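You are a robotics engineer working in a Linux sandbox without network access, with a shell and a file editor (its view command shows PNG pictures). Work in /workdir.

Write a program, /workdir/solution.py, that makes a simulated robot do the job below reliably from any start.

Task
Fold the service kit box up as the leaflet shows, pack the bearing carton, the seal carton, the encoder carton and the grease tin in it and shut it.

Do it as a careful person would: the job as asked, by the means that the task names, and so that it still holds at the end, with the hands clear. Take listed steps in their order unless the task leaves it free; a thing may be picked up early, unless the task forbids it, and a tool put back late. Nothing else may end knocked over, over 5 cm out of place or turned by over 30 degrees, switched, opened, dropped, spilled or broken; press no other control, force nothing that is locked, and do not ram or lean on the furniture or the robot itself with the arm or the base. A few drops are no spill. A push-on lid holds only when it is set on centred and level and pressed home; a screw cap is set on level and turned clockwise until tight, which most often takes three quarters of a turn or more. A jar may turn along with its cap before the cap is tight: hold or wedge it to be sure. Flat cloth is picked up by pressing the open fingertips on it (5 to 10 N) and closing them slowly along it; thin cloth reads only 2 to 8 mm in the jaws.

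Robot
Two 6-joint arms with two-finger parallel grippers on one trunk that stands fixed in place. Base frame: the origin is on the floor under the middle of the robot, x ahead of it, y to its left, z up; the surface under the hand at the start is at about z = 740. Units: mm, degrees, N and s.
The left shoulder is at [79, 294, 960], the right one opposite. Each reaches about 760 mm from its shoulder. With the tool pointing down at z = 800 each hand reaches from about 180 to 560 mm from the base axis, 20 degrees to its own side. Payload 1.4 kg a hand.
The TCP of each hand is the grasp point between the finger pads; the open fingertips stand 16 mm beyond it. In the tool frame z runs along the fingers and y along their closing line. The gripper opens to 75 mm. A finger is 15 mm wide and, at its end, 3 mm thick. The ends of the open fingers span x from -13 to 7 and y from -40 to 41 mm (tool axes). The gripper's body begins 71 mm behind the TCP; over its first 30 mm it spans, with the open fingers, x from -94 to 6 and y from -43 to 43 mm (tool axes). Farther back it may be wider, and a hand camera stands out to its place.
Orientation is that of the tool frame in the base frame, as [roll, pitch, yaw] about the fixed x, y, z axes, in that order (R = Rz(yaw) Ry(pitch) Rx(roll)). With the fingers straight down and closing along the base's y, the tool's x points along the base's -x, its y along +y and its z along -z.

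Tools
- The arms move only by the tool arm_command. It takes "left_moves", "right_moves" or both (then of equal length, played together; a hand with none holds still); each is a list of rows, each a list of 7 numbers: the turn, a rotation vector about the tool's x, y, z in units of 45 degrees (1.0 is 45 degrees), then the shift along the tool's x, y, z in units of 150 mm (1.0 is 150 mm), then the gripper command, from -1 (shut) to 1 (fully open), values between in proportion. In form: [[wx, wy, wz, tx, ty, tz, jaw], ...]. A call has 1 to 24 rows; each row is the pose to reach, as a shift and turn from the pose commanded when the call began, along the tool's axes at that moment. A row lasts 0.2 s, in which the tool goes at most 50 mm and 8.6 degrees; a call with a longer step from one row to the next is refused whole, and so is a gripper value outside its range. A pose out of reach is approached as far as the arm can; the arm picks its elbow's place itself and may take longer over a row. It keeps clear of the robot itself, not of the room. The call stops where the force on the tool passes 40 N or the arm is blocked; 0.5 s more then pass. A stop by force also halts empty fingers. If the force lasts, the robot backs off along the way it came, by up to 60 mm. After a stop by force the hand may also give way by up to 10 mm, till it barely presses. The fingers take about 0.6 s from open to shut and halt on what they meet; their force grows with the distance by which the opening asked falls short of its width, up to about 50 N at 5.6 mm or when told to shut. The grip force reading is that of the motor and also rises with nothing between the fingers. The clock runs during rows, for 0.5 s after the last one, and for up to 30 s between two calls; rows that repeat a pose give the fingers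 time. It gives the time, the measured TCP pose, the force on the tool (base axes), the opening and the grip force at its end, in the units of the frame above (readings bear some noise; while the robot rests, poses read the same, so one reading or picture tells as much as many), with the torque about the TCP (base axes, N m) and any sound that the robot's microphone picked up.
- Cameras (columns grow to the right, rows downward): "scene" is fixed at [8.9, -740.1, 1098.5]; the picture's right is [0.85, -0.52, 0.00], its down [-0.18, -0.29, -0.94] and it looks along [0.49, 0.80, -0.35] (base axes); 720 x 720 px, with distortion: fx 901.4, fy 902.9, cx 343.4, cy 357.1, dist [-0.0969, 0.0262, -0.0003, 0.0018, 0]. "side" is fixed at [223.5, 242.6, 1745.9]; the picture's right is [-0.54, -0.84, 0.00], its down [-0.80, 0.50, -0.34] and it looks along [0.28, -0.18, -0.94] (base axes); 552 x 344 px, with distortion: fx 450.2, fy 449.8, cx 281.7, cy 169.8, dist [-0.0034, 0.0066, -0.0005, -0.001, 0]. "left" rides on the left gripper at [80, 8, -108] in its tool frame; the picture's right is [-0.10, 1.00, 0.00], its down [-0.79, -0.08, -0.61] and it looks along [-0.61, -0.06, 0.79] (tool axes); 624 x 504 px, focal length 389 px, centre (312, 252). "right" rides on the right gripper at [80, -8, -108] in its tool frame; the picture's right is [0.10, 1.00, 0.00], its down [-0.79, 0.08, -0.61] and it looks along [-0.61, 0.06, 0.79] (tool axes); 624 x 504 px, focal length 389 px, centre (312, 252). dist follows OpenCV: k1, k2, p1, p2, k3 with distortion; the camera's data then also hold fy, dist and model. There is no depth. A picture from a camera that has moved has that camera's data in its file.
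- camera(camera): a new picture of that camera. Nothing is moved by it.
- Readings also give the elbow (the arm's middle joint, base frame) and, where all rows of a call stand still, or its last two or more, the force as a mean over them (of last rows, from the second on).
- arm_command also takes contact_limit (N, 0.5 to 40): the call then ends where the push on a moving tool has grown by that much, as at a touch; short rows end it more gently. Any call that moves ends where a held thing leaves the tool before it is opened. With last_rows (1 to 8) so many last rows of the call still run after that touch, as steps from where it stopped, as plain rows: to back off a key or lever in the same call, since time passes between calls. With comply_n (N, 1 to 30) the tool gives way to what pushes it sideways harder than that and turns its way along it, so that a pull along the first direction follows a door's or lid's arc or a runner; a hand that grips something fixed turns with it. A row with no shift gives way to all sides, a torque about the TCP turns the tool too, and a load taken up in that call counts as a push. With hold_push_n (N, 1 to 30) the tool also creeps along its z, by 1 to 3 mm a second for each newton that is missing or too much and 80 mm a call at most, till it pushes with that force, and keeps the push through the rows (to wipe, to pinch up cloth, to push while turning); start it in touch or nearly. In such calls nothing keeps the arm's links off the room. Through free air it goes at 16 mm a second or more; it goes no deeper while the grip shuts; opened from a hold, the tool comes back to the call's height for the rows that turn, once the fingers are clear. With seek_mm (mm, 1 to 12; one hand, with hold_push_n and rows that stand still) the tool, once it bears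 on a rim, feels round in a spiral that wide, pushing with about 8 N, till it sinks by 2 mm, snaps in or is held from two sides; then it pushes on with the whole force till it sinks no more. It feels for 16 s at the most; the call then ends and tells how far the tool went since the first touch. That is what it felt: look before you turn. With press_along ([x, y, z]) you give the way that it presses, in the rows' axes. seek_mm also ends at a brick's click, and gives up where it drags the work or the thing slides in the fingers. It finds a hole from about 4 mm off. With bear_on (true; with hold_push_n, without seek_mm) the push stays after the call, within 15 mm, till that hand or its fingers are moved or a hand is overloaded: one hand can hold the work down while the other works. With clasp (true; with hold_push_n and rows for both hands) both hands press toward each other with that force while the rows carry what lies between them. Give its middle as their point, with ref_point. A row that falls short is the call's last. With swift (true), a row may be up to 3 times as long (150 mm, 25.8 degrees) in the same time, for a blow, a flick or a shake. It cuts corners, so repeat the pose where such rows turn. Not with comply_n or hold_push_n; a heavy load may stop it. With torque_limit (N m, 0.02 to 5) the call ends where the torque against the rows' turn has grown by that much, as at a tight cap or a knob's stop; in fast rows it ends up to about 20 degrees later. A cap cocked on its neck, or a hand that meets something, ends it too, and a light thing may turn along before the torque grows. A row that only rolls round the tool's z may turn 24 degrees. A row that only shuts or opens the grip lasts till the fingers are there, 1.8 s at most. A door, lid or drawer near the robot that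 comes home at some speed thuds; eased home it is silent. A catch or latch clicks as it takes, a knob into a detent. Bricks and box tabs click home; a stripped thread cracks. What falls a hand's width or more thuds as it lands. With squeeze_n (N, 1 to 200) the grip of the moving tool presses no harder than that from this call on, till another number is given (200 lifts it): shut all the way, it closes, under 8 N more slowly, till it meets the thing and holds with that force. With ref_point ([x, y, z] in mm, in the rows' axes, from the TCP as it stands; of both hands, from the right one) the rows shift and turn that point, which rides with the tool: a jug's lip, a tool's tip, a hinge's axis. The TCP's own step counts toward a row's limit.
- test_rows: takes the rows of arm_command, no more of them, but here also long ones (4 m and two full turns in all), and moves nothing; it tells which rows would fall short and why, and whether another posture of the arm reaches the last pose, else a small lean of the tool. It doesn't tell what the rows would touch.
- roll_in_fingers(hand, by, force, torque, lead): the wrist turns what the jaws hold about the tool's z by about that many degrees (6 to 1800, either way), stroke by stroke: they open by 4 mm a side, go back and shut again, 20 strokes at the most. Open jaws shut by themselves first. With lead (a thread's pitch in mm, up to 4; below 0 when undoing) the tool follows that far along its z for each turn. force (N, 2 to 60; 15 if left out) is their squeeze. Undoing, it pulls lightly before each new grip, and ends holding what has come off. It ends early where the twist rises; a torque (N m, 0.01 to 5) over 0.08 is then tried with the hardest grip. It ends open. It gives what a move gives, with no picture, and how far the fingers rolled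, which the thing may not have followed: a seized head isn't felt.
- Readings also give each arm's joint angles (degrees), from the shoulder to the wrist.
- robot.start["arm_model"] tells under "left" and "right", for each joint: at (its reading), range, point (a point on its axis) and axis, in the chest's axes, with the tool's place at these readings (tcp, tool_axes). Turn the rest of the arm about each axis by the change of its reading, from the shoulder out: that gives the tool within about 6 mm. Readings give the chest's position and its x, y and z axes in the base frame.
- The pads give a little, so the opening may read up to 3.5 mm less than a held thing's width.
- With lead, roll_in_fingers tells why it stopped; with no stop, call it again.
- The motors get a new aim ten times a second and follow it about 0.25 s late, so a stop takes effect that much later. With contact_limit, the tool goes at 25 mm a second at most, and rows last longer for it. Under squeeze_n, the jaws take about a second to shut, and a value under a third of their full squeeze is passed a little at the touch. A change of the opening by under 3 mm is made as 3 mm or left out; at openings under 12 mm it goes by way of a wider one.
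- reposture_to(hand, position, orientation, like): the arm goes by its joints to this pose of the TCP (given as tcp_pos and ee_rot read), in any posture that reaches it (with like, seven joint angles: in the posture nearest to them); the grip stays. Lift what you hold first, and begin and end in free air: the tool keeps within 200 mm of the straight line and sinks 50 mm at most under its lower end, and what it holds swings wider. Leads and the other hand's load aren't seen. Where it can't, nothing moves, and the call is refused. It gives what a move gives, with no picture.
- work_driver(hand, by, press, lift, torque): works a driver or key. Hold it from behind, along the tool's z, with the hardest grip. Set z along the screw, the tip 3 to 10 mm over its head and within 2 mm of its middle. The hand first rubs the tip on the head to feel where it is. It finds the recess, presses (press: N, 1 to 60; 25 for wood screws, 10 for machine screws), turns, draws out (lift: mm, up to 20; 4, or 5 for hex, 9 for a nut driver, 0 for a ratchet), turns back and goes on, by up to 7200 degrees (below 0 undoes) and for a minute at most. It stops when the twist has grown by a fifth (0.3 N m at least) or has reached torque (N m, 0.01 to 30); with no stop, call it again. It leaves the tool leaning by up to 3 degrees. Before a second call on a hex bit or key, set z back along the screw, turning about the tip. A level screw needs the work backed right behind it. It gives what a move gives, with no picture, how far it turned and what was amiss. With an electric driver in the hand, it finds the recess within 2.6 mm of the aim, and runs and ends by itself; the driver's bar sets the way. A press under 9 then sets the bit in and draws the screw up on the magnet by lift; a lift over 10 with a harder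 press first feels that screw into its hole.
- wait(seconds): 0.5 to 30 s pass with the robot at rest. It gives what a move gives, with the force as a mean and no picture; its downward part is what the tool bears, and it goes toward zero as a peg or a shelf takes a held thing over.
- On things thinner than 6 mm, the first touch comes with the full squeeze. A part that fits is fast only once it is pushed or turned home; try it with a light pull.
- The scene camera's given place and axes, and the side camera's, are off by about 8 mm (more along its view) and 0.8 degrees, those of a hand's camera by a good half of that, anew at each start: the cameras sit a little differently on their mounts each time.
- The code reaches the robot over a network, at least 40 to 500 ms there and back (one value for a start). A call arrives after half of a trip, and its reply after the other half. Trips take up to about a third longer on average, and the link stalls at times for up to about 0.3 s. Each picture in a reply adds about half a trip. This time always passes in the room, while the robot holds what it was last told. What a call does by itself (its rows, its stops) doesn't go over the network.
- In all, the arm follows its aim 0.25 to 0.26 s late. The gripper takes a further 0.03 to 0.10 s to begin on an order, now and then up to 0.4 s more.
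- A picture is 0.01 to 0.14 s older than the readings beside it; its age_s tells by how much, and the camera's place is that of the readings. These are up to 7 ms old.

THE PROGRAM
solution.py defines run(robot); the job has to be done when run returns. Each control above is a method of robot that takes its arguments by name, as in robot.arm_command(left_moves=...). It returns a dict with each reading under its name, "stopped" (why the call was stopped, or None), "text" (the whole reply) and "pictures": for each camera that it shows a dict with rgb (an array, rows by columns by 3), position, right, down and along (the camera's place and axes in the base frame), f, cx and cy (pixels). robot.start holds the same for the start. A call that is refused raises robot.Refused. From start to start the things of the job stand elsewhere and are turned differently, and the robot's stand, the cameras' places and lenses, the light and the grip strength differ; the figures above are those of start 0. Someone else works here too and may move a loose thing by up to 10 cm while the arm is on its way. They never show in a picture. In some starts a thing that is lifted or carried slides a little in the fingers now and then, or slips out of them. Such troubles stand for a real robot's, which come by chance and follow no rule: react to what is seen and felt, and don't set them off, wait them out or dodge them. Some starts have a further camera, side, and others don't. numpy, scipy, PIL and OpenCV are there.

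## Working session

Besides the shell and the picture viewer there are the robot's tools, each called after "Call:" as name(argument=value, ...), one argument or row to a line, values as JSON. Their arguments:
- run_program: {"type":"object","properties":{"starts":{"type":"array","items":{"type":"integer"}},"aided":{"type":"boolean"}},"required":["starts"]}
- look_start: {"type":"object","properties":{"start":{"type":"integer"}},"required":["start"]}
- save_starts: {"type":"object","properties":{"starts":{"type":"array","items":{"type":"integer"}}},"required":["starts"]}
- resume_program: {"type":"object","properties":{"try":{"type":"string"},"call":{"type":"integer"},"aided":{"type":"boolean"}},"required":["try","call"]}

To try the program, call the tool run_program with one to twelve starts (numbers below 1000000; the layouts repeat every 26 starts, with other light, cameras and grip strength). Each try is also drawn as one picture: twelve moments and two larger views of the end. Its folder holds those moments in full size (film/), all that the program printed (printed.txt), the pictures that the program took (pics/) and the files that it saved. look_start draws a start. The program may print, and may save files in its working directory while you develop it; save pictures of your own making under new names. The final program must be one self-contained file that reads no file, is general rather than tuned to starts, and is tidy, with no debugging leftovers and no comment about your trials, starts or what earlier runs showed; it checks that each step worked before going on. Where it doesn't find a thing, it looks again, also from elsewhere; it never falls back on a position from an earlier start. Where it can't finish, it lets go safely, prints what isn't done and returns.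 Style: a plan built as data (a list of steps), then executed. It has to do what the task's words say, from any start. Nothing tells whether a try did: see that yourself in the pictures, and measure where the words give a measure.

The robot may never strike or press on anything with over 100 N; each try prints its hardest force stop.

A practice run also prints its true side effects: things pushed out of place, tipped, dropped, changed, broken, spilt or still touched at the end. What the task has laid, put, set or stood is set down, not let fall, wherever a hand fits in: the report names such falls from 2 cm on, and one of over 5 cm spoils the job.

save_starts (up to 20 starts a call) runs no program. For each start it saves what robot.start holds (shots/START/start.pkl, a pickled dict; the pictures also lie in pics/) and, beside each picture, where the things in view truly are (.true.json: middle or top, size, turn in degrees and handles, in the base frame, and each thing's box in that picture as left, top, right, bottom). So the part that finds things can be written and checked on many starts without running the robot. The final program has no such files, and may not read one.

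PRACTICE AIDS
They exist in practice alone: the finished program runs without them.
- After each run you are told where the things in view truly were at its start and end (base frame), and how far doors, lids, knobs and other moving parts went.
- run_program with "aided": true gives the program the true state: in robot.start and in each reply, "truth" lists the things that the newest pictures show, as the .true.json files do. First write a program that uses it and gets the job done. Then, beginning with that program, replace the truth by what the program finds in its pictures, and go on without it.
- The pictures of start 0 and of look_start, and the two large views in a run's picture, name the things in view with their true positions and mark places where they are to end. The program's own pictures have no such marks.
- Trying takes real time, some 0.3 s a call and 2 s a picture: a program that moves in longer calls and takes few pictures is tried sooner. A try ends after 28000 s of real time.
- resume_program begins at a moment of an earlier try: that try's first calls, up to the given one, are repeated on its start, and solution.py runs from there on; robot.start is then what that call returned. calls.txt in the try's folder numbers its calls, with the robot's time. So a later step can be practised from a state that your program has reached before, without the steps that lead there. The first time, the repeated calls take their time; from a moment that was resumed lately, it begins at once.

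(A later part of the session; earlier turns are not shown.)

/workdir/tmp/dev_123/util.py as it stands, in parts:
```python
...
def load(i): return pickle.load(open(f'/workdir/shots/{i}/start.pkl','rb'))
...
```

```bash
cd /workdir; cat dev/p7d_lid.py dev/p7a_slide.py; cat dev/x3.py
```

```text
# ------------------------------------------------------------------ the lid

class LidStep(Step):
    """The helping hand holds the box by a wall, at its front."""

    def touched(self):
        return family("back")

    def creases(self):
        return {"back": (0, 45), "lid": (0, 15)}

    def progress(self, job):
        return lid_slope(job.box)

    def spoilt(self, job):
        return self.progress(job) < 7

    def helpers(self, job, box):
        return hold_ways(box, {"front": (-40, 0, 40), "side+": (-48,), "side-": (-48,)})

    def act(self, job, worker, helper):
        grip = hold(job, helper)
        job.move(helper.hand, replace(grip, force=-12 * EZ))
        job.approach(worker)
        self.work(job, worker)
        release(job, helper.hand, grip)
        job.look(worker.hand, helper.hand, folds=self.creases())


class Peel(LidStep):
    """Take the lid off the table by its flap."""

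    def prepare(self, job):
        """A back ear that has been knocked out would lock the back wall, and a wing that leans out would miss the box."""
        for name in ("back ear+", "back ear-", "wing+", "wing-") * (self.tries < 2):
            job.review({name: (55, 105)})
            if job.box.angles[name] < 79:
                raise Trouble(f"the {name} stands in its way")

    @staticmethod
    def path(box, crease, end):
        shapes = [box.folded({"back": back, "lid": min(back / 2, 10), "flap": box.angles["flap"] - min(back / 4, 5)})
                  for back in np.linspace(box.angles["back"], end, 8)]
        return [wall_grip(crease, shape, 0) for shape in shapes]

    def workers(self, job, box):
        ways = []
        for (hand, crease, cost), end in product(stances(box, "flap", (-25, 0, 25)), (55, 48, 42)):
            path = self.path(box, crease, end)
            goals = [drawn_back(path[0], 55), drawn_back(path[0], 0), path[-1], drawn_back(path[2], 55)]
            ways.append(Way(hand, goals, cost + (55 - end) / 8 * (1 + self.tries), (crease, end)))
        return ways

    def work(self, job, way):
        hand, path = way.hand, self.path(job.box, *way.detail)
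        shift = job.aim(hand, drawn_back(path[0], 35))
        job.move(hand, path[0].shifted(shift, jaw=36), step=20)
        job.move(hand, path[0].shifted(shift), hold=3, squeeze_n=20)
        job.move(hand, *path)
        job.aim(hand, path[-1], 3)
        job.move(hand, *path[:1:-1], *(drawn_back(path[2], by) for by in (0, 0, 55)))


# The lid's way: the back wall's angle and the lid's, how far along the lid the leading fingertip is,
# the hand's roll, its opening and its push. At the end the other finger stands behind the back wall.
LID_WAY = np.array([(8, 0, 125, -70, 0, 0), (20, 2, 124, -70, 0, 0.5), (32, 6, 120, -70, 0, 1), (50, 9, 100, -66, 0, 1.5),
                    (75, 10, 78, -58, 0, 2), (91, 14, 62, -48, 0, 2.5), (90, 30, 60, -42, OPEN, 2.5), (90, 45, 60, -38, OPEN, 3),
                    (90, 68, 60, -38, OPEN, 3.5), (90, 90, 60, -34, OPEN, 6)])
LOWEST_LID = 14.0  # the least slope under which the hand fits; a lower lid is wedged up
FLEX = 0.4  # mm that a fingertip yields to each newton without the readings showing it


def lid_slope(box):
    return box.angles["back"] + box.angles["lid"]


def lid_goal(box, crease, slope):
    """The leading fingertip on the lid's outer face, when the lid has turned this far in all."""
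    back, lid, along, roll, jaw, push = (np.interp(slope, LID_WAY[:, :2].sum(1), column) for column in LID_WAY.T)
    crease, shape = crease.on(box), box.folded({"back": back, "lid": lid})
    off = np.interp(slope, (8, 22, 38, 140, 150), (17, 11, 4, 3.5, 1.5))
    point = shape.on("lid", crease.stance[0], LID_V + along, FLEX * push - off)
    return Goal(point, crease.axes(roll), jaw, vec(0, crease.camera * jaw / 2, TIP), push * crease.ray(slope + 90))


def push_ways(box, end):
    ways = []
    for hand, crease, _ in stances(box, "back", (-30, 0, 30), (-40, -25, -10, 10, 25, 40)):
        goals = [lid_goal(box, crease, slope) for slope in np.linspace(max(lid_slope(box), LOWEST_LID), end, 5)]
        behind = goals[0].slack().shifted(85 * crease.out)
        ways.append(Way(hand, [behind] + goals, (abs(crease.lean) + abs(crease.stance[0])) / 60, crease))
    return ways


def push_lid(job, way, begin, end, shifts):
    """It goes slowly while the jaws open, since they lag behind the arm."""
    for slope in [s for s in (30, 50, 70, 88, 104, 120, 135, 144, 150, 155) if begin + 3 < s <= end]:
        goal = lid_goal(job.box, way.detail, slope)
        job.track({way.hand: goal}, shifts, step=5 if goal.jaw > job.arms[way.hand].jaw else 20)
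        job.note("  slope %.0f" % slope, shifts[way.hand].round(), job.arms[way.hand].load.round(), job.spy.angles())


def get_under_lid(job, way):
    first = lid_goal(job.box, way.detail, max(lid_slope(job.box), LOWEST_LID))
    job.move(way.hand, first.shifted(job.aim(way.hand, first.slack().shifted(85 * way.detail.out), 2) - 3 * EZ))


def leave_lid(job, way, begin):
    """Go back with the lid as it springs open."""
    back = [lid_goal(job.box, way.detail, slope).slack() for slope in (120, 104, 85, 70, 55, 40) if slope < begin]
    job.move(way.hand, *back, back[-1].shifted(70 * way.detail.out))


class Raise(LidStep):
    """Push the lid up till the back wall stands, which sets its crease."""

    def workers(self, job, box):
        return push_ways(box, 104)

    def rank_helpers(self, job, ways, box):
        return job.plan(ways, box.folded({"back": 90, "lid": 18}))

    def work(self, job, way):
        get_under_lid(job, way)
        push_lid(job, way, lid_slope(job.box), 104, {way.hand: np.zeros(3)})
        leave_lid(job, way, 104)


class Shut(Step):
    """One hand pushes the lid over. The other one first keeps the box from sliding, then steers the flap in."""
    LEAN = 54.0
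    # The lid's slope, the flap's angle, the push on the flap, the slope that the lid is pushed to, and the added press on it.
    TUCKING = ((152, 76, 1, 149, 0), (153, 88, 3.5, 149, 0), (154, 100, 6, 148, 0), (154, 108, 7.5, 148.5, 0), (154, 108, 7.5, 150, 0),
               (158, 108, 7.5, 154, 0), (162, 107, 7.5, 159, 0), (166, 104, 7, 163, 1), (168, 103, 7, 165, 2), (171, 96, 4, 168, 2))

    def done(self, job):
        """Only the flap's hold inside the front wall keeps the lid down."""
        return lid_slope(job.box) > 175

    def touched(self):
        return family("back")

    def creases(self):
        return {"back": (20, 95), "lid": (0, 95)}

    def from_front(self, box, v, height, push=0.0):
        """The open hand leans so far that its fingers' sloping edges stand upright."""
        return Goal(box.at(0, v, height), tool_axes(box.yaw - 90, self.LEAN), OPEN, vec(-5, 0, TIP), push * box.axes[:, 1])

    def on_flap(self, box, slope, flap, push):
        """The fingertips on the flap's outer face. The push takes the lid back till its wings meet the ears."""
        shape = box.folded({"back": 90 - min(push, 4), "lid": slope - 90 + min(push, 4), "flap": flap})
        _, v, height = (shape.on("flap", 0, FLAP_V + np.interp(slope, (158, 166), (33, 27)), FLEX * push - CARD / 2) - box.at(0, 0)) @ box.axes
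        return self.from_front(box, v, max(height, 63), push)

    def workers(self, job, box):
        return push_ways(box, 160)

    def helpers(self, job, box):
        goals = [self.from_front(box, v, height) for v, height in ((-116, 39), (-81, 39), (-61, 76))]
        return [Way(hand, goals) for hand in HANDS]

    def rank_helpers(self, job, ways, box):
        return job.plan(ways, box, family("back"))

    def tuck(self, job, worker, front, shift):
        """Bend the flap in, lower it behind the front wall, and press the lid home if it has gone in."""
        box, rear, ahead, seen = job.box, worker.hand, -job.box.axes[:, 1], lid_slope(job.box)
        shifts = {rear: shift, front: job.aim(front, self.on_flap(box, seen + 1, box.angles["flap"], 0).shifted(18 * ahead))}
        for slope, flap, push, pushed_to, press in self.TUCKING:
            on_flap = self.on_flap(box, max(slope + (seen - 150) * np.clip((166 - slope) / 12, 0, 1), seen), flap, push)
            on_lid = lid_goal(box, worker.detail, pushed_to)
            on_lid = replace(on_lid, force=on_lid.force + 0.5 * push * ahead - press * EZ)
            job.track({front: on_flap, rear: on_lid}, shifts, 0.5, step=10)
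            job.note("  tuck", slope, flap, [job.miss(h, g).round() for h, g in ((front, on_flap), (rear, on_lid))], [job.arms[h].load.round() for h in (front, rear)], job.spy.angles())
        free, home = on_flap.slack().shifted(shifts[front]), job.miss(rear, on_lid)[2] > -7
        at = lambda slope, by=shifts[rear]: lid_goal(box, worker.detail, slope).shifted(by)
        job.follow({front: [free, free.shifted(40 * ahead + 6 * EZ)], rear: [at(172) if home else at(161, shift)]}, step=12)
        if home:
            job.move(rear, at(180), step=12, hold=3)
        job.follow({front: [self.from_front(box, -125, 100)], rear: [at(150, shift)]}, step=12)

    def check(self, job, *hands):
        """See whether the lid stays down, and else how it and its flap stand."""
        flap = job.box.angles["flap"]
        job.belief.assume([FOLD["flap"]], 88, 12.0)
        job.look(*hands, folds={"back": (70, 95), "lid": (35, 95)})
        if not self.done(job):
            job.belief.assume([FOLD["flap"]], min(flap, 65), 10.0)
            job.look(*hands, folds={"flap": (45, 80)})
        return self.done(job)

    def act(self, job, worker, helper):
        front, rear, shifts = helper.hand, worker.hand, {worker.hand: np.zeros(3)}
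        job.approach(helper)
        ahead, stop = -job.box.axes[:, 1], self.from_front(job.box, -HALF_V + 1, 39)
        job.move(front, stop.shifted(job.aim(front, stop.shifted(10 * ahead)) - ahead), step=8)
        job.approach(worker)
        get_under_lid(job, worker)
        push_lid(job, worker, lid_slope(job.box), 135, shifts)
        job.move(front, job.arms[front].goal.shifted(25 * ahead), self.from_front(job.box, -112, 100))
        push_lid(job, worker, 135, 150, shifts)
        job.look(front, folds={"back": (80, 95), "lid": (25, 80)})
        job.ck()
        for _ in range(4):
            if lid_slope(job.box) < 141:
                leave_lid(job, worker, 135)
                raise Trouble("the lid did not come down far enough")
            self.tuck(job, worker, front, shifts[rear])
            if self.check(job, front):
                break
        job.move(rear, job.arms[rear].goal.slack().shifted(50 * EZ - 30 * ahead))
        if not self.check(job, front, rear):
            raise Trouble("it did not stay shut")


# --------------------------------------------------------- sliding the box

HANDLES = {"side+": (-35, 0, 35), "side-": (-35, 0, 35), "wing+": (225,), "wing-": (225,), "flap": (0,)}


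def handles(box):
    """The panels that stand up so that the box can be taken by them."""
    return {n: places for n, places in HANDLES.items() if box.angles[n] > 55 and ("side" in n or box.angles["back"] < 5)}


def swept(box, there):
    """The box's outline at places along its way."""
    own = (box.outline() - box.at(0, 0)) @ box.axes
    return np.array([own @ b.axes.T + b.at(0, 0) for b in (box.toward(there, share) for share in np.linspace(0, 1, 9))])


def in_the_way(job, outlines):
    """The things that the outlines come too near to. One that is near already may stay if they draw away from it."""
    gaps = {name: thing.gaps(outlines).min(1) for name, thing in job.things.items() if not job.packed(name)}
    return [name for name, gap in gaps.items() if gap[1:].min() < np.clip(gap[0] - 1, 0.5, 15 if name in SIZES else 25)]


def slide(job, goal):
    """Put aside what lies in the way, take the box by a panel that stands up, and slide it to a place or a part of the way."""
    outlines = swept(job.box, goal)
    for name in in_the_way(job, outlines):
        Park(name, outlines=outlines).run(job)
    box, walls = job.box, handles(job.box)
    grips = job.plan(hold_ways(box, walls), box, walls) if walls else []
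    for share in (1, 0.6, 0.3):
        there = box.toward(goal, share)
        later = lambda w: [carried(g, box, b) for g in w.goals for b in (box.toward(there, 0.5), there)]
        ways = [replace(w, goals=w.goals + later(w), cost=w.cost + 2 * ("side" not in w.detail.name)) for w in grips]
        ways = rank(job.body, ways, [block for block in job.blocks() if block.loose], job.edge)
        if ways:
            break
    else:
        raise Trouble("the box cannot be slid")
    way, hand = ways[0], ways[0].hand
    job.note("slide", hand, way.detail.name, way.detail.stance, "%.1f" % way.cost)
    job.rest(other(hand))
    hold(job, way)
    end = wall_grip(way.detail, there, 0, UPRIGHT).shifted(-job.miss(hand, wall_grip(way.detail, job.box, 0, UPRIGHT)))
    job.move(hand, end, step=15, turn=3)
    release(job, hand, end.shifted(job.aim(hand, end, 2.5)))
    box = job.box
    job.belief.expect_place(there, 10)
    job.take_along(box)
    views = job.look(hand, *job.fixed)
    for name in SIZES.keys() & job.things.keys():
        if not job.packed(name):
            job.spot(name, views, job.things[name].centre, 200)


def overhangs(box, edge):
    return min(box.centre[0] - 65, box.outline()[:, 0].mean() - 70) < edge


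def parking(job, name, hand, outlines):
    """What it costs a hand to put a thing aside on each bare spot: the farther from the outlines the better, within an easy reach."""
    room = np.linalg.norm(outlines.reshape(-1, 1, 3)[::3] - job.bare, axis=-1).min(0)
    beside = np.min([thing.gaps(job.bare) for key, thing in job.things.items() if key != name], 0)
    reach = np.linalg.norm((job.bare - ARM_BASE[hand]) * LEVEL, axis=1)
    cost = np.maximum(220 - room, 0) / 80 + np.maximum(reach - 450, 0) / 50 + np.maximum(job.edge + 120 - job.bare[:, 0], 0) / 60
    return cost + PROHIBITIVE * (np.minimum(room, beside) < 65)


def crowding(job, box, there, takers):
    """How unwelcome a place for the box is. What lies in its way has to be put aside first, by one of the hands that can take it."""
    outlines = swept(box, there)
    if overhangs(there, job.edge) or outlines[-1, :, 0].min() < 175:
        return PROHIBITIVE
    aside = lambda name: [parking(job, name, hand, outlines).min(initial=PROHIBITIVE) for hand in takers.get(name, ())]
    return sum(2 + min(aside(name), default=PROHIBITIVE) for name in in_the_way(job, outlines))


GOOD_ENOUGH = 4.5


def effort(job, step, box):
    """The chosen ways for a step, and their cost."""
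    try:
        ways = step.choose(job, box)
    except Trouble:
        return 2 * PROHIBITIVE, None
    return sum(w.cost for w in ways), ways


def better_place(job, steps, present):
    """A place for the box that suits the next step, and if it can be those after it."""
    box = job.box
    if not handles(box):
        return None
    places = np.array(list(product(range(330, 560, 25), range(-160, 161, 40), np.arange(-45, 46, 15) + 180 * round(box.yaw / 180))), float)
    boxes = [replace(box, centre=p[:2], yaw=p[2]) for p in places]
    takers = {name: Carry(name).takers(job) for name in SIZES if name in job.things}
    extra = np.array([crowding(job, box, b, takers) + box.distance(b) / 250 for b in boxes])
    keep = np.nonzero(extra < PROHIBITIVE)[0]
    rough, later = steps[0].rough_effort(job, box, places[keep]), steps[0].outcome(box)
    keep, rough = keep[rough < PROHIBITIVE], rough[rough < PROHIBITIVE]
    if not len(keep):
        return None
    for step in steps[1:4]:
        extra[keep] += 0.3 * np.minimum(step.rough_effort(job, later, places[keep]), 2 * GOOD_ENOUGH)
        later = step.outcome(later)
    best, lowest, tried = None, np.inf, []
    for k in keep[np.argsort(rough + extra[keep] + job.whim * job.chance.random(len(keep)))]:
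        if len(tried) >= (8 if best else 40):
            break
        if all(boxes[k].distance(b) > 45 for b in tried):
            tried.append(boxes[k])
            cost = effort(job, steps[0], boxes[k])[0]
            if cost < min(0.75 * present, PROHIBITIVE) and cost + extra[k] < lowest:
                best, lowest = boxes[k], cost + extra[k]
    return best


def arrange(job, steps, comfort):
    """Ways for the first of the steps. The box is slid to a better place first if they are awkward."""
    cost, ways = effort(job, steps[0], job.box)
    cost += PROHIBITIVE * overhangs(job.box, job.edge - 25)
    for allowed in np.minimum(comfort + vec(0, 2, 4, 5), PROHIBITIVE):
        there = better_place(job, steps, cost) if cost > allowed else None
        if there is None:
            break
        job.note("awkward", steps[0], "%.1f" % cost, "to", there.centre, there.yaw)
        slide(job, there)
        cost, ways = effort(job, steps[0], job.box)
    if ways is None:
        raise Trouble("it is out of reach")
    job.note("==", steps[0], [(w.hand, getattr(w.detail, "stance", None) or [getattr(d, "stance", d) for d in w.detail or ()], round(float(w.cost), 1)) for w in ways])
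    for way in ways:
        if way.hand == ways[-1].hand:
            job.make_room(way)
    return ways


TRUE={'side-':'left side','side+':'right side','front ear-':'left front ear','front ear+':'right front ear','back ear-':'left back ear','back ear+':'right back ear','front':'front wall','top':'wall top','inner':'inner wall','back':'back wall','lid':'lid','wing-':'left lid wing','wing+':'right lid wing','flap':'lid flap'}
SHORT={n:''.join(w[0] for w in n.split())+(n[-1] if n[-1] in '+-' else n[1]) for n in TRUE}
import time,copy
HELP=False; DEEP=False
def defl(a): return '%.0fmm %.0f°'%(np.linalg.norm(a.commanded[0]-a.read_tcp),np.linalg.norm(turn_of(a.commanded[1].T@a.read_axes)))
def plain(v):
    if isinstance(v,(Goal,Block)): return ('$',type(v).__name__,dict(v.__dict__))
    return {k:plain(x) for k,x in v.items()} if isinstance(v,dict) else copy.deepcopy(v)
def unplain(v):
    if isinstance(v,tuple) and len(v)==3 and isinstance(v[0],str) and v[0]=='$': return globals()[v[1]](**v[2])
    return {k:unplain(x) for k,x in v.items()} if isinstance(v,dict) else copy.deepcopy(v)
def state(j): return plain({'arms':{h:a.__dict__ for h,a in j.arms.items()},'belief':{k:v for k,v in j.belief.__dict__.items() if k!='body'},'job':{k:v for k,v in j.__dict__.items() if k not in('body','arms','belief','spy','t0','plan_')}})
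def set_state(j,d):
    d=unplain(d); j.__dict__.update(d['job']); j.belief.__dict__.update(d['belief'])
    for h,a in j.arms.items(): a.__dict__.update(d['arms'][h])
class Aided(Job):
    def __init__(s,spy):
        if not {'left','right'}<=set(spy.start.get('pictures') or {}): spy.start=pickle.load(open('/workdir/shots/17/start.pkl','rb'))
        super().__init__(spy); s.spy=spy; s.t0=time.time()
    def compare(s):
        T=s.spy.T; b=s.box
        if '' not in T: return 'box %.0f,%.0f,%.1f '%(*b.centre,b.yaw)+' '.join('%s=%.0f'%(SHORT[n],b.angles[n]) for n in TRUE if b.angles[n]>1.5)
        t=T['']; out='box %.0f,%.0f,%.0f d(%.0f,%.0f,%.1f) '%(*b.centre,b.yaw,*(b.centre-t['centre'][:2]),wrap(2*(b.yaw-t['yaw']))/2)
        for n in TRUE:
            v=T.get(TRUE[n],{'now':0})['now']
            if max(v,b.angles[n])>1.5: out+='%s=%.0f%s '%(SHORT[n],v,'(%+.0f)'%(b.angles[n]-v) if abs(b.angles[n]-v)>2.5 else '')
        return out
    def survey(s):
        views=super().survey(); T=s.spy.T
        s.spy.say('survey',s.compare(),'edge',s.edge,'bare',len(s.bare),[agreement(v,s.box) for v in views],[(n[0],None if b is None else (b.centre-T[n]['centre'] if n in T else b.centre)[:2].round().tolist()) for n,b in s.things.items()],{h:a.error.round(1).tolist() for h,a in s.arms.items()},'t=%.0f/%.0f'%(s.body.reply['time'],time.time()-s.t0)); s.ck()
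    def look(s,*cams,**kw):
        d,n,t=state(s),s.spy.n,time.process_time(); tips={h:(a.at()-s.box.at(0,0))@s.box.axes for h,a in s.arms.items()}; views=None
        try:
            views=super().look(*cams,**kw); return views
        finally:
            pickle.dump((d,cams,kw,dict(s.spy.T),s.spy.n),open(f'look_{n}.pkl','wb'))
            jump=[((s.arms[h].at()-s.box.at(0,0))@s.box.axes-tips[h]).round().astype(int).tolist() for h in cams if h in HANDS]
            s.spy.say('look',''.join(c[0] for c in cams),','.join(SHORT[n] for n in named(kw.get('folds') or {})),jump,'LOST' if views is None else [agreement(v,s.box) for v in views],s.compare(),'t=%.0f/%.0f/%.1f'%(s.body.reply['time'],time.time()-s.t0,time.process_time()-t))
            if HELP and '' in s.spy.T:
                for n in TRUE:
                    v=s.spy.T.get(TRUE[n],{'now':0})['now']
                    if abs(v-s.box.angles[n])>6: s.belief.assume([FOLD[n]],v,1.0); s.spy.say('HELPED',n)
    def note(s,tag,*a):
        if len(a)==2 and isinstance(a[1],Crease):
            h,c=a; m=s.arms[h]; o=s.arms[other(h)]; R=m.pose()[1]; f=lambda off:'(%.0f,%.0f)'%((m.at(off)-c.point)@c.out,(m.at(off)-c.point)@c.up)
            s.spy.say('  ',tag,'out',f(c.outer_tip(m.width)),'in',f(c.inner_tip(m.width)),'ph%.0f'%math.degrees(math.atan2(R[:,2]@c.out,-R[:,2]@c.up)),'w%.0f S%.0f'%(m.width,m.grip),m.load.round().astype(int).tolist(),defl(m),'|',o.load.round().astype(int).tolist(),s.spy.angles())
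            if DEEP:
                dq=inverse(h,*m.commanded)-m.q; pl,sp,tcp,_=chain(h,m.q); J=np.hstack([np.cross(sp,tcp-pl)/1000,sp]); W=-np.r_[m.load,s.body.reply[h+'_wrist_torque']]
                s.spy.say('      dq',dq.round(1).tolist(),'Kdq',(np.radians(dq)*JOINT_STIFFNESS).round(2).tolist(),'tau',(J@W).round(2).tolist())
        else: s.spy.say(tag,*a)
    def ck(s): pickle.dump((state(s),s.spy.T),open(f'ck_{s.spy.n}.pkl','wb')); s.spy.say('CHECKPOINT',s.spy.n)
    def back(s,run,n):
        d,s.spy.T=pickle.load(open(f'/workdir/runs/{run}/ck_{n}.pkl','rb')); set_state(s,d); s.spy.n=n
def from_step(job,name,count=99,attempts=1):
    global ATTEMPTS, effort
    ATTEMPTS=attempts; keep=effort; effort=lambda *a:(0,None); plan=make_plan(job); effort=keep
    job.spy.say('LEFT',[str(s) for s in carry_out(job,plan[[str(s) for s in plan].index(name):][:count])])
```

View /workdir/runs/124_start99/film.png

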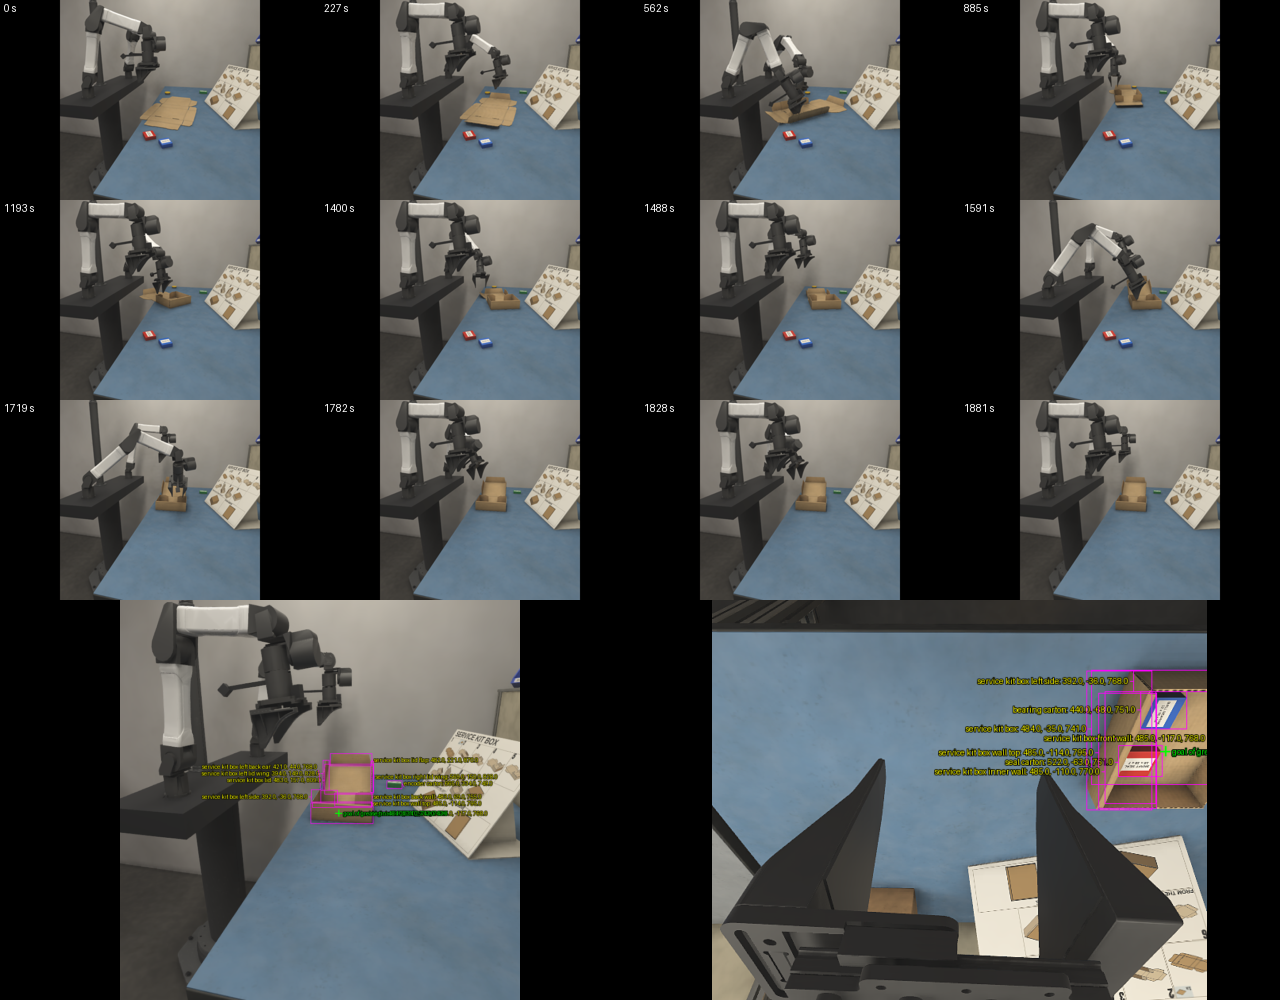

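```bash
cd /workdir; cat dev/p2_robot.py; cat dev/calls.py; python3 - <<'E'
import pickle,numpy as np
L=pickle.load(open('runs/124_start99/log.pkl','rb'))
for k in range(998,1004):
    e=L[k-1]
    print(k,str(e)[:1500]); print()
E
```

```text
# ------------------------------------------------------------------ motion

OPEN, TIP = 75.0, 16.0
WORK_MIDDLE = vec(400, 0, 750)
MOST_GIVE = 102.0  # an arm that trails its command by much more counts as blocked


def true_pose(hand, q, error):
    """The TCP's pose, given the errors of the six readings and of the arm's mount."""
    tcp, axes = forward(hand, q + error[:6])
    tilt = turned_by(error[9:12])
    return (tcp - WORK_MIDDLE) @ tilt.T + WORK_MIDDLE + error[6:9], tilt @ axes


class Trouble(Exception):
    """A step did not go as planned."""


FAULTS = (Trouble, ValueError, ArithmeticError, IndexError, cv2.error)


@dataclass
class Goal:
    """A point of the tool, where it is to be, and the force it is to exert there."""
    point: np.ndarray
    axes: np.ndarray
    jaw: float
    offset: np.ndarray = field(default_factory=lambda: vec(0, 0, TIP))
    force: np.ndarray = field(default_factory=lambda: np.zeros(3))
    moment: np.ndarray = field(default_factory=lambda: np.zeros(3))

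    @property
    def tcp(self):
        return self.point - apply(self.axes, self.offset)

    @classmethod
    def stack(cls, goals):
        return cls(*(np.array([getattr(g, f.name) for g in goals], float) for f in fields(cls)))

    def slack(self, **changes):
        return replace(self, force=0 * self.force, moment=0 * self.moment, **changes)

    def shifted(self, by, **changes):
        return replace(self, point=self.point + by, **changes)

    def toward(self, other, share):
        mix = lambda a, b: a + (b - a) * share
        offset = mix(self.offset, other.offset)
        axes = self.axes @ turned_by(turn_of(self.axes.T @ other.axes) * share)
        return Goal(mix(self.point, other.point), axes, mix(self.jaw, other.jaw), offset,
                    mix(self.force, other.force), mix(self.moment, other.moment))


class Arm:
    """One arm: what it was last told, what it reads, and how far the readings are off."""

    def __init__(self, name, reply):
        self.name = name
        self.error = np.zeros(12)
        self.read(reply)
        self.commanded = (self.read_tcp, self.read_axes)
        self.jaw = min(self.width, OPEN)
        self.settle()

    def read(self, reply):
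        get = lambda key: np.array(reply[f"{self.name}_{key}"], float)
        self.read_tcp = get("tcp_pos")
        self.read_axes = Rotation.from_euler("xyz", get("ee_rot"), degrees=True).as_matrix()
        self.q = inverse(self.name, self.read_tcp, self.read_axes)
        self.width, self.grip = float(get("grip_width")), float(get("finger_force"))
        self.load, self.torque = get("ft_force"), get("wrist_torque")

    def has_let_up(self):
        """Whether its load shows that the arm no longer aims where it was told. It does so after a stop, and when jaws open from a hold."""
        turns, _ = yielding(self.name, self.q, self.read_tcp, -self.load, -self.torque)
        borne, told = forward(self.name, self.q + turns)[0] - self.read_tcp, self.commanded[0] - self.read_tcp
        return np.linalg.norm(told) > 35 and borne @ told < 0.3 * told @ told

    def pose(self):
        return true_pose(self.name, self.q, self.error)

    def at(self, offset=(0, 0, TIP)):
        tcp, axes = self.pose()
        return tcp + axes @ np.asarray(offset, float)

    def settle(self):
        """Take the commanded pose as the start of the next path."""
        tcp, axes = true_pose(self.name, inverse(self.name, *self.commanded), self.error)
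        self.goal = Goal(tcp + TIP * axes[:, 2], axes, self.jaw)

    def demands(self, goal):
        """The joint readings at a goal, how much farther the joints are sent for its force, and the way that this asks of the TCP."""
        back = turned_by(-self.error[9:])
        tcp, point = ((p - WORK_MIDDLE - self.error[6:9]) @ back.T + WORK_MIDDLE for p in (goal.tcp, goal.point))
        q = inverse(self.name, tcp, back @ goal.axes)
        turns, give = yielding(self.name, q, point, goal.force, goal.moment)
        return q - self.error[:6], turns * (MOST_GIVE / np.maximum(give, MOST_GIVE))[..., None], give

    def joints_for(self, goal):
        return sum(self.demands(goal)[:2])


class Body:
    """Both arms and the cameras."""

    def __init__(self, robot):
        self.robot = robot
        self.reply = robot.start
        self.arms = {h: Arm(h, robot.start) for h in HANDS}
        self.sounds = []

    def picture(self, camera):
        return self.robot.camera(camera=camera)["pictures"][camera]

    def align(self, hand):
        """Give a hand its commanded pose outright, so that its next rows begin from a known one."""
        arm = self.arms[hand]
        position, axes = arm.commanded
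        with suppress(self.robot.Refused):
            self.reply = self.robot.reposture_to(hand=hand, position=position.tolist(), like=list(self.reply[f"{hand}_joint angles"]),
                                                 orientation=Rotation.from_matrix(axes).as_euler("xyz", degrees=True).tolist())
            arm.read(self.reply)

    def paced(self, stops, step, turn):
        """Rows through the stops, given as (joint angles, jaw) per hand, none of them too long."""
        rows = {h: [(inverse(h, *self.arms[h].commanded), self.arms[h].jaw)] for h in stops}
        for k in range(max(map(len, stops.values()))):
            legs = {h: (rows[h][-1], s[min(k, len(s) - 1)]) for h, s in stops.items()}
            count = 1
            for h, ((a, _), (b, _)) in legs.items():
                tcp, axes = forward(h, np.clip(np.linspace(a, b, 21), JOINT_LOW, JOINT_HIGH))
                turns = turn_of(axes[:-1].transpose(0, 2, 1) @ axes[1:])
                count = max(count, math.ceil(20 * np.linalg.norm(np.diff(tcp, axis=0), axis=1).max() / step),
                            math.ceil(20 * np.linalg.norm(turns, axis=1).max() / turn))
            for h, ((a, jaw_a), (b, jaw_b)) in legs.items():
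                rows[h] += zip(np.linspace(a, b, count + 1)[1:], np.linspace(jaw_a, jaw_b, count + 1)[1:])
        return {h: r[1:] for h, r in rows.items()}

    def play(self, stops, step=45.0, turn=8.0, carrying=False, **options):
        """Run the hands through their stops together. True if they got to the end."""
        while all(stops.values()):
            rows, moves, last = self.paced(stops, step, turn), {}, {}
            for h, r in rows.items():
                tcp0, axes0 = self.arms[h].commanded
                moves[f"{h}_moves"] = []
                for q, jaw in r[:24]:
                    tcp, axes = forward(h, np.clip(q, JOINT_LOW, JOINT_HIGH))
                    row = [*turn_of(axes0.T @ axes) / 45, *axes0.T @ (tcp - tcp0) / 150,
                           np.clip(2 * jaw / OPEN - 1, -1, 1)]
                    moves[f"{h}_moves"].append([float(x) for x in row])
                    last[h] = (tcp, axes), jaw
            try:
                self.reply = reply = self.robot.arm_command(**moves, **options)
            except self.robot.Refused as refusal:
                raise Trouble(str(refusal)) from None
            self.sounds += re.findall(r"click|thud|crack", "".join(re.findall(r"heard:.*", reply["text"])))
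            short = [h for h in rows if f"{h} hand out of reach" in reply["text"]]
            for h, arm in self.arms.items():
                opened = h in rows and arm.grip > 5 and last[h][1] > arm.width + 3
                arm.read(reply)
                if h in rows:
                    arm.commanded, arm.jaw = last[h]
                if reply["stopped"] and h in rows or h in short or (reply["stopped"] or opened) and arm.has_let_up():
                    self.robot.say("   ! let up", h, (arm.commanded[0] - arm.read_tcp).round(), arm.load.round())
                    arm.commanded = (arm.read_tcp, arm.read_axes)
            for h in short * (not reply["stopped"]):
                self.align(h)
            slipped = re.search(r"row (\d+).*held thing left", reply["stopped"] or "")
            if short or reply["stopped"] and (carrying or not slipped):
                for h in rows:
                    self.arms[h].settle()
                return False
            done = min(int(slipped[1]), len(r) - 1) if slipped else 24
            stops = {h: r[done:] for h, r in rows.items()}
        return True

    def follow(self, paths, step=30.0, turn=6.0, hold=0, **options):
        """Move the hands through their goals together, on straight lines."""
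        stops = {h: [] for h in paths}
        for k in range(max(map(len, paths.values()))):
            legs = {h: (self.arms[h].goal, p[min(k, len(p) - 1)]) for h, p in paths.items()}
            count = 1
            for h, (a, b) in legs.items():
                (p0, r0), (p1, r1) = (forward(h, self.arms[h].joints_for(g)) for g in (a, b))
                count = max(count, math.ceil(np.linalg.norm(p1 - p0) / step),
                            math.ceil(np.linalg.norm(turn_of(r0.T @ r1)) / turn))
            for h, (a, b) in legs.items():
                goals = [a.toward(b, (i + 1) / count) for i in range(count)]
                stops[h] += [(self.arms[h].joints_for(g), g.jaw) for g in goals]
                self.arms[h].goal = b
        return self.play({h: s + s[-1:] * hold for h, s in stops.items()}, 48.0, 8.4, **options)

    def move(self, hand, *goals, **options):
        return self.follow({hand: goals}, **options)
import sys,pickle,numpy as np
L=pickle.load(open(f'/workdir/runs/{sys.argv[1]}/log.pkl','rb'))
for n,name,r,p in L:
    if int(sys.argv[2])<=n<=int(sys.argv[3]) and name!='camera':
        print(n,name[:7],*[f"{h[0]} {np.round(r[h+'_tcp_pos']).astype(int).tolist()} {np.round(r[h+'_ee_rot']).astype(int).tolist()} F{np.round(r[h+'_ft_force']).astype(int).tolist()} w{r[h+'_grip_width']:.0f}" for h in (sys.argv[4:] or('left','right'))],(r['stopped'] or '')[:70])
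998 (998, 'arm_command', {'stopped': None, 'text': "time: 1732.7\nleft_tcp_pos: [713.9, 341.8, 789.4]\nleft_ee_rot: [176.7, 42.0, 173.6]\nleft_ft_force: [-12.0, -0.8, 0.0]\nleft_wrist_torque: [0.02, -0.11, 0.03]\nleft_grip_width: 74.7\nleft_finger_force: 0.1\nleft_joint angles: [-4.1, 75.9, 0.0, 34.1, 28.1, 86.3, -7.8]\nleft_elbow: [335.0, 319.9, 1025.0]\nright_tcp_pos: [340.2, -323.4, 1012.2]\nright_ee_rot: [179.9, 4.0, 175.2]\nright_ft_force: [1.5, 0.3, 0.3]\nright_wrist_torque: [0.03, -0.02, 0.04]\nright_grip_width: 74.9\nright_finger_force: 0.0\nright_joint angles: [-4.8, 8.3, 0.0, 87.7, 79.9, 89.9, 0.0]\nright_elbow: [118.1, -304.9, 1221.1]\nleft joints allow a turn about the tool's z of: [110.0, -120.0]\nchest position: [0.1, 0.4, 959.9]\nchest axes: [[1.0, 0.0, 0.0], [0.0, 1.0, 0.0], [0.0, 0.0, 1.0]]\nstops so far: 4", 'time': 1732.7, 'left_tcp_pos': [713.9, 341.8, 789.4], 'left_ee_rot': [176.7, 42.0, 173.6], 'left_ft_force': [-12.0, -0.8, 0.0], 'left_wrist_torque': [0.02, -0.11, 0.03], 'left_grip_width': 74.7, 'left_finger_force': 0.1, 'left_joint angles': [-4.1, 75.9, 0.0, 34.1, 28.1, 86.3, -7.8], 'left_elbow': [335.0, 319.9, 1025.0], 'right_tcp_pos': [340.2, -323.4, 1012.2], 'right_ee_rot': [179.9, 4.0, 175.2], 'right_ft_force': [1.5, 0.3, 0.3], 'right_wrist_torque': [0.03, -0.02, 0.04], 'right_grip_width': 74.9, 'right_finger_force': 0.0, 'right_joint angles': [-4.8, 8.3, 0.0, 87.7, 79.9, 89.9, 0.0], 'right_elbow': [118.1, -304.9, 1221.1], "left joints allow a turn abo

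999 (999, 'arm_command', {'stopped': None, 'text': "time: 1733.8\nleft_tcp_pos: [717.8, 339.1, 797.3]\nleft_ee_rot: [176.4, 42.9, 173.2]\nleft_ft_force: [12.0, 1.2, -1.8]\nleft_wrist_torque: [-0.02, 0.15, 0.0]\nleft_grip_width: 74.7\nleft_finger_force: 0.0\nleft_joint angles: [-3.8, 75.7, 0.0, 33.0, 28.3, 86.4, -7.8]\nleft_elbow: [334.9, 318.1, 1025.2]\nright_tcp_pos: [340.2, -323.5, 1012.2]\nright_ee_rot: [179.9, 4.0, 175.2]\nright_ft_force: [1.4, -0.3, 1.2]\nright_wrist_torque: [0.01, -0.02, 0.03]\nright_grip_width: 74.9\nright_finger_force: 0.1\nright_joint angles: [-4.8, 8.3, 0.0, 87.7, 79.9, 89.9, 0.0]\nright_elbow: [118.1, -304.9, 1221.1]\nleft joints allow a turn about the tool's z of: [110.0, -120.0]\nchest position: [0.1, 0.4, 959.9]\nchest axes: [[1.0, 0.0, 0.0], [0.0, 1.0, 0.0], [0.0, 0.0, 1.0]]\nstops so far: 4", 'time': 1733.8, 'left_tcp_pos': [717.8, 339.1, 797.3], 'left_ee_rot': [176.4, 42.9, 173.2], 'left_ft_force': [12.0, 1.2, -1.8], 'left_wrist_torque': [-0.02, 0.15, 0.0], 'left_grip_width': 74.7, 'left_finger_force': 0.0, 'left_joint angles': [-3.8, 75.7, 0.0, 33.0, 28.3, 86.4, -7.8], 'left_elbow': [334.9, 318.1, 1025.2], 'right_tcp_pos': [340.2, -323.5, 1012.2], 'right_ee_rot': [179.9, 4.0, 175.2], 'right_ft_force': [1.4, -0.3, 1.2], 'right_wrist_torque': [0.01, -0.02, 0.03], 'right_grip_width': 74.9, 'right_finger_force': 0.1, 'right_joint angles': [-4.8, 8.3, 0.0, 87.7, 79.9, 89.9, 0.0], 'right_elbow': [118.1, -304.9, 1221.1], "left joints allow a turn about

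1000 (1000, 'arm_command', {'stopped': None, 'text': "time: 1735.0\nleft_tcp_pos: [717.2, 338.2, 776.8]\nleft_ee_rot: [176.4, 42.8, 173.1]\nleft_ft_force: [7.3, 1.3, 0.1]\nleft_wrist_torque: [-0.01, 0.08, 0.01]\nleft_grip_width: 74.7\nleft_finger_force: 0.1\nleft_joint angles: [-3.7, 77.2, 0.0, 34.6, 25.4, 86.5, -7.7]\nleft_elbow: [336.9, 318.1, 1018.2]\nright_tcp_pos: [340.2, -323.5, 1012.2]\nright_ee_rot: [179.9, 4.0, 175.2]\nright_ft_force: [1.7, 0.2, 0.2]\nright_wrist_torque: [-0.01, -0.02, 0.02]\nright_grip_width: 74.9\nright_finger_force: 0.1\nright_joint angles: [-4.8, 8.3, 0.0, 87.7, 79.9, 89.9, 0.0]\nright_elbow: [118.1, -304.9, 1221.1]\nleft joints allow a turn about the tool's z of: [110.0, -120.0]\nchest position: [0.1, 0.4, 959.9]\nchest axes: [[1.0, 0.0, 0.0], [0.0, 1.0, 0.0], [0.0, 0.0, 1.0]]\nstops so far: 4", 'time': 1735.0, 'left_tcp_pos': [717.2, 338.2, 776.8], 'left_ee_rot': [176.4, 42.8, 173.1], 'left_ft_force': [7.3, 1.3, 0.1], 'left_wrist_torque': [-0.01, 0.08, 0.01], 'left_grip_width': 74.7, 'left_finger_force': 0.1, 'left_joint angles': [-3.7, 77.2, 0.0, 34.6, 25.4, 86.5, -7.7], 'left_elbow': [336.9, 318.1, 1018.2], 'right_tcp_pos': [340.2, -323.5, 1012.2], 'right_ee_rot': [179.9, 4.0, 175.2], 'right_ft_force': [1.7, 0.2, 0.2], 'right_wrist_torque': [-0.01, -0.02, 0.02], 'right_grip_width': 74.9, 'right_finger_force': 0.1, 'right_joint angles': [-4.8, 8.3, 0.0, 87.7, 79.9, 89.9, 0.0], 'right_elbow': [118.1, -304.9, 1221.1], "left joints allow a turn about 

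1001 (1001, 'arm_command', {'stopped': None, 'text': "time: 1738.5\nleft_tcp_pos: [715.4, 338.1, 768.0]\nleft_ee_rot: [176.4, 42.1, 173.2]\nleft_ft_force: [4.1, 0.2, 0.1]\nleft_mean force: [-0.53, 0.09, 0.41]\nleft_wrist_torque: [-0.01, 0.05, -0.04]\nleft_grip_width: 45.6\nleft_finger_force: 17.1\nleft_joint angles: [-3.7, 78.2, 0.0, 34.3, 25.4, 86.6, -7.7]\nleft_elbow: [338.1, 318.0, 1014.2]\nright_tcp_pos: [340.1, -323.5, 1012.2]\nright_ee_rot: [179.9, 4.0, 175.2]\nright_ft_force: [1.6, -0.3, 0.5]\nright_mean force: [1.19, 0.04, 0.36]\nright_wrist_torque: [0.03, -0.02, 0.0]\nright_grip_width: 74.9\nright_finger_force: 0.1\nright_joint angles: [-4.8, 8.3, 0.0, 87.8, 79.9, 89.9, 0.0]\nright_elbow: [118.1, -304.9, 1221.1]\nleft joints allow a turn about the tool's z of: [110.0, -120.0]\nchest position: [0.1, 0.4, 959.9]\nchest axes: [[1.0, 0.0, 0.0], [0.0, 1.0, 0.0], [0.0, 0.0, 1.0]]\nstops so far: 4", 'time': 1738.5, 'left_tcp_pos': [715.4, 338.1, 768.0], 'left_ee_rot': [176.4, 42.1, 173.2], 'left_ft_force': [4.1, 0.2, 0.1], 'left_mean force': [-0.53, 0.09, 0.41], 'left_wrist_torque': [-0.01, 0.05, -0.04], 'left_grip_width': 45.6, 'left_finger_force': 17.1, 'left_joint angles': [-3.7, 78.2, 0.0, 34.3, 25.4, 86.6, -7.7], 'left_elbow': [338.1, 318.0, 1014.2], 'right_tcp_pos': [340.1, -323.5, 1012.2], 'right_ee_rot': [179.9, 4.0, 175.2], 'right_ft_force': [1.6, -0.3, 0.5], 'right_mean force': [1.19, 0.04, 0.36], 'right_wrist_torque': [0.03, -0.02, 0.0], 'right_grip_width': 74.9, 'rig

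1002 (1002, 'arm_command', {'stopped': None, 'text': "time: 1740.0\nleft_tcp_pos: [667.9, 336.1, 771.5]\nleft_ee_rot: [179.2, 29.3, 175.0]\nleft_ft_force: [10.6, 0.5, 0.4]\nleft_wrist_torque: [0.06, 0.01, 0.04]\nleft_grip_width: 45.6\nleft_finger_force: 17.0\nleft_joint angles: [-3.8, 78.1, 0.0, 28.4, 44.4, 86.5, -7.7]\nleft_elbow: [337.9, 317.9, 1014.9]\nright_tcp_pos: [340.1, -323.6, 1012.2]\nright_ee_rot: [179.9, 4.0, 175.2]\nright_ft_force: [0.8, -0.5, 0.0]\nright_wrist_torque: [0.01, 0.01, 0.02]\nright_grip_width: 74.9\nright_finger_force: 0.1\nright_joint angles: [-4.9, 8.3, 0.0, 87.8, 79.9, 89.9, 0.0]\nright_elbow: [118.1, -304.9, 1221.1]\nleft joints allow a turn about the tool's z of: [110.0, -130.0]\nchest position: [0.1, 0.4, 959.9]\nchest axes: [[1.0, 0.0, 0.0001], [0.0, 1.0, 0.0], [-0.0001, 0.0, 1.0]]\nstops so far: 4", 'time': 1740.0, 'left_tcp_pos': [667.9, 336.1, 771.5], 'left_ee_rot': [179.2, 29.3, 175.0], 'left_ft_force': [10.6, 0.5, 0.4], 'left_wrist_torque': [0.06, 0.01, 0.04], 'left_grip_width': 45.6, 'left_finger_force': 17.0, 'left_joint angles': [-3.8, 78.1, 0.0, 28.4, 44.4, 86.5, -7.7], 'left_elbow': [337.9, 317.9, 1014.9], 'right_tcp_pos': [340.1, -323.6, 1012.2], 'right_ee_rot': [179.9, 4.0, 175.2], 'right_ft_force': [0.8, -0.5, 0.0], 'right_wrist_torque': [0.01, 0.01, 0.02], 'right_grip_width': 74.9, 'right_finger_force': 0.1, 'right_joint angles': [-4.9, 8.3, 0.0, 87.8, 79.9, 89.9, 0.0], 'right_elbow': [118.1, -304.9, 1221.1], "left joints allow a turn

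1003 (1003, 'arm_command', {'stopped': None, 'text': "time: 1743.0\nleft_tcp_pos: [668.7, 336.5, 768.7]\nleft_ee_rot: [179.0, 29.6, 175.0]\nleft_ft_force: [4.6, 0.3, 8.1]\nleft_wrist_torque: [0.17, -0.1, 0.0]\nleft_grip_width: 45.8\nleft_finger_force: 17.8\nleft_joint angles: [-3.8, 77.6, 0.0, 30.1, 42.8, 86.6, -7.7]\nleft_elbow: [337.1, 318.1, 1017.0]\nright_tcp_pos: [340.0, -323.6, 1012.2]\nright_ee_rot: [179.9, 4.0, 175.2]\nright_ft_force: [1.5, 0.6, 0.1]\nright_wrist_torque: [0.01, -0.01, 0.0]\nright_grip_width: 74.9\nright_finger_force: 0.1\nright_joint angles: [-4.9, 8.3, 0.0, 87.8, 79.9, 89.9, 0.0]\nright_elbow: [118.1, -304.9, 1221.1]\nleft joints allow a turn about the tool's z of: [110.0, -130.0]\nchest position: [-0.1, 0.3, 959.9]\nchest axes: [[1.0, 0.0, 0.0002], [0.0, 1.0, 0.0001], [-0.0002, -0.0001, 1.0]]\nstops so far: 4", 'time': 1743.0, 'left_tcp_pos': [668.7, 336.5, 768.7], 'left_ee_rot': [179.0, 29.6, 175.0], 'left_ft_force': [4.6, 0.3, 8.1], 'left_wrist_torque': [0.17, -0.1, 0.0], 'left_grip_width': 45.8, 'left_finger_force': 17.8, 'left_joint angles': [-3.8, 77.6, 0.0, 30.1, 42.8, 86.6, -7.7], 'left_elbow': [337.1, 318.1, 1017.0], 'right_tcp_pos': [340.0, -323.6, 1012.2], 'right_ee_rot': [179.9, 4.0, 175.2], 'right_ft_force': [1.5, 0.6, 0.1], 'right_wrist_torque': [0.01, -0.01, 0.0], 'right_grip_width': 74.9, 'right_finger_force': 0.1, 'right_joint angles': [-4.9, 8.3, 0.0, 87.8, 79.9, 89.9, 0.0], 'right_elbow': [118.1, -304.9, 1221.1], "left joints allow a tu
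```

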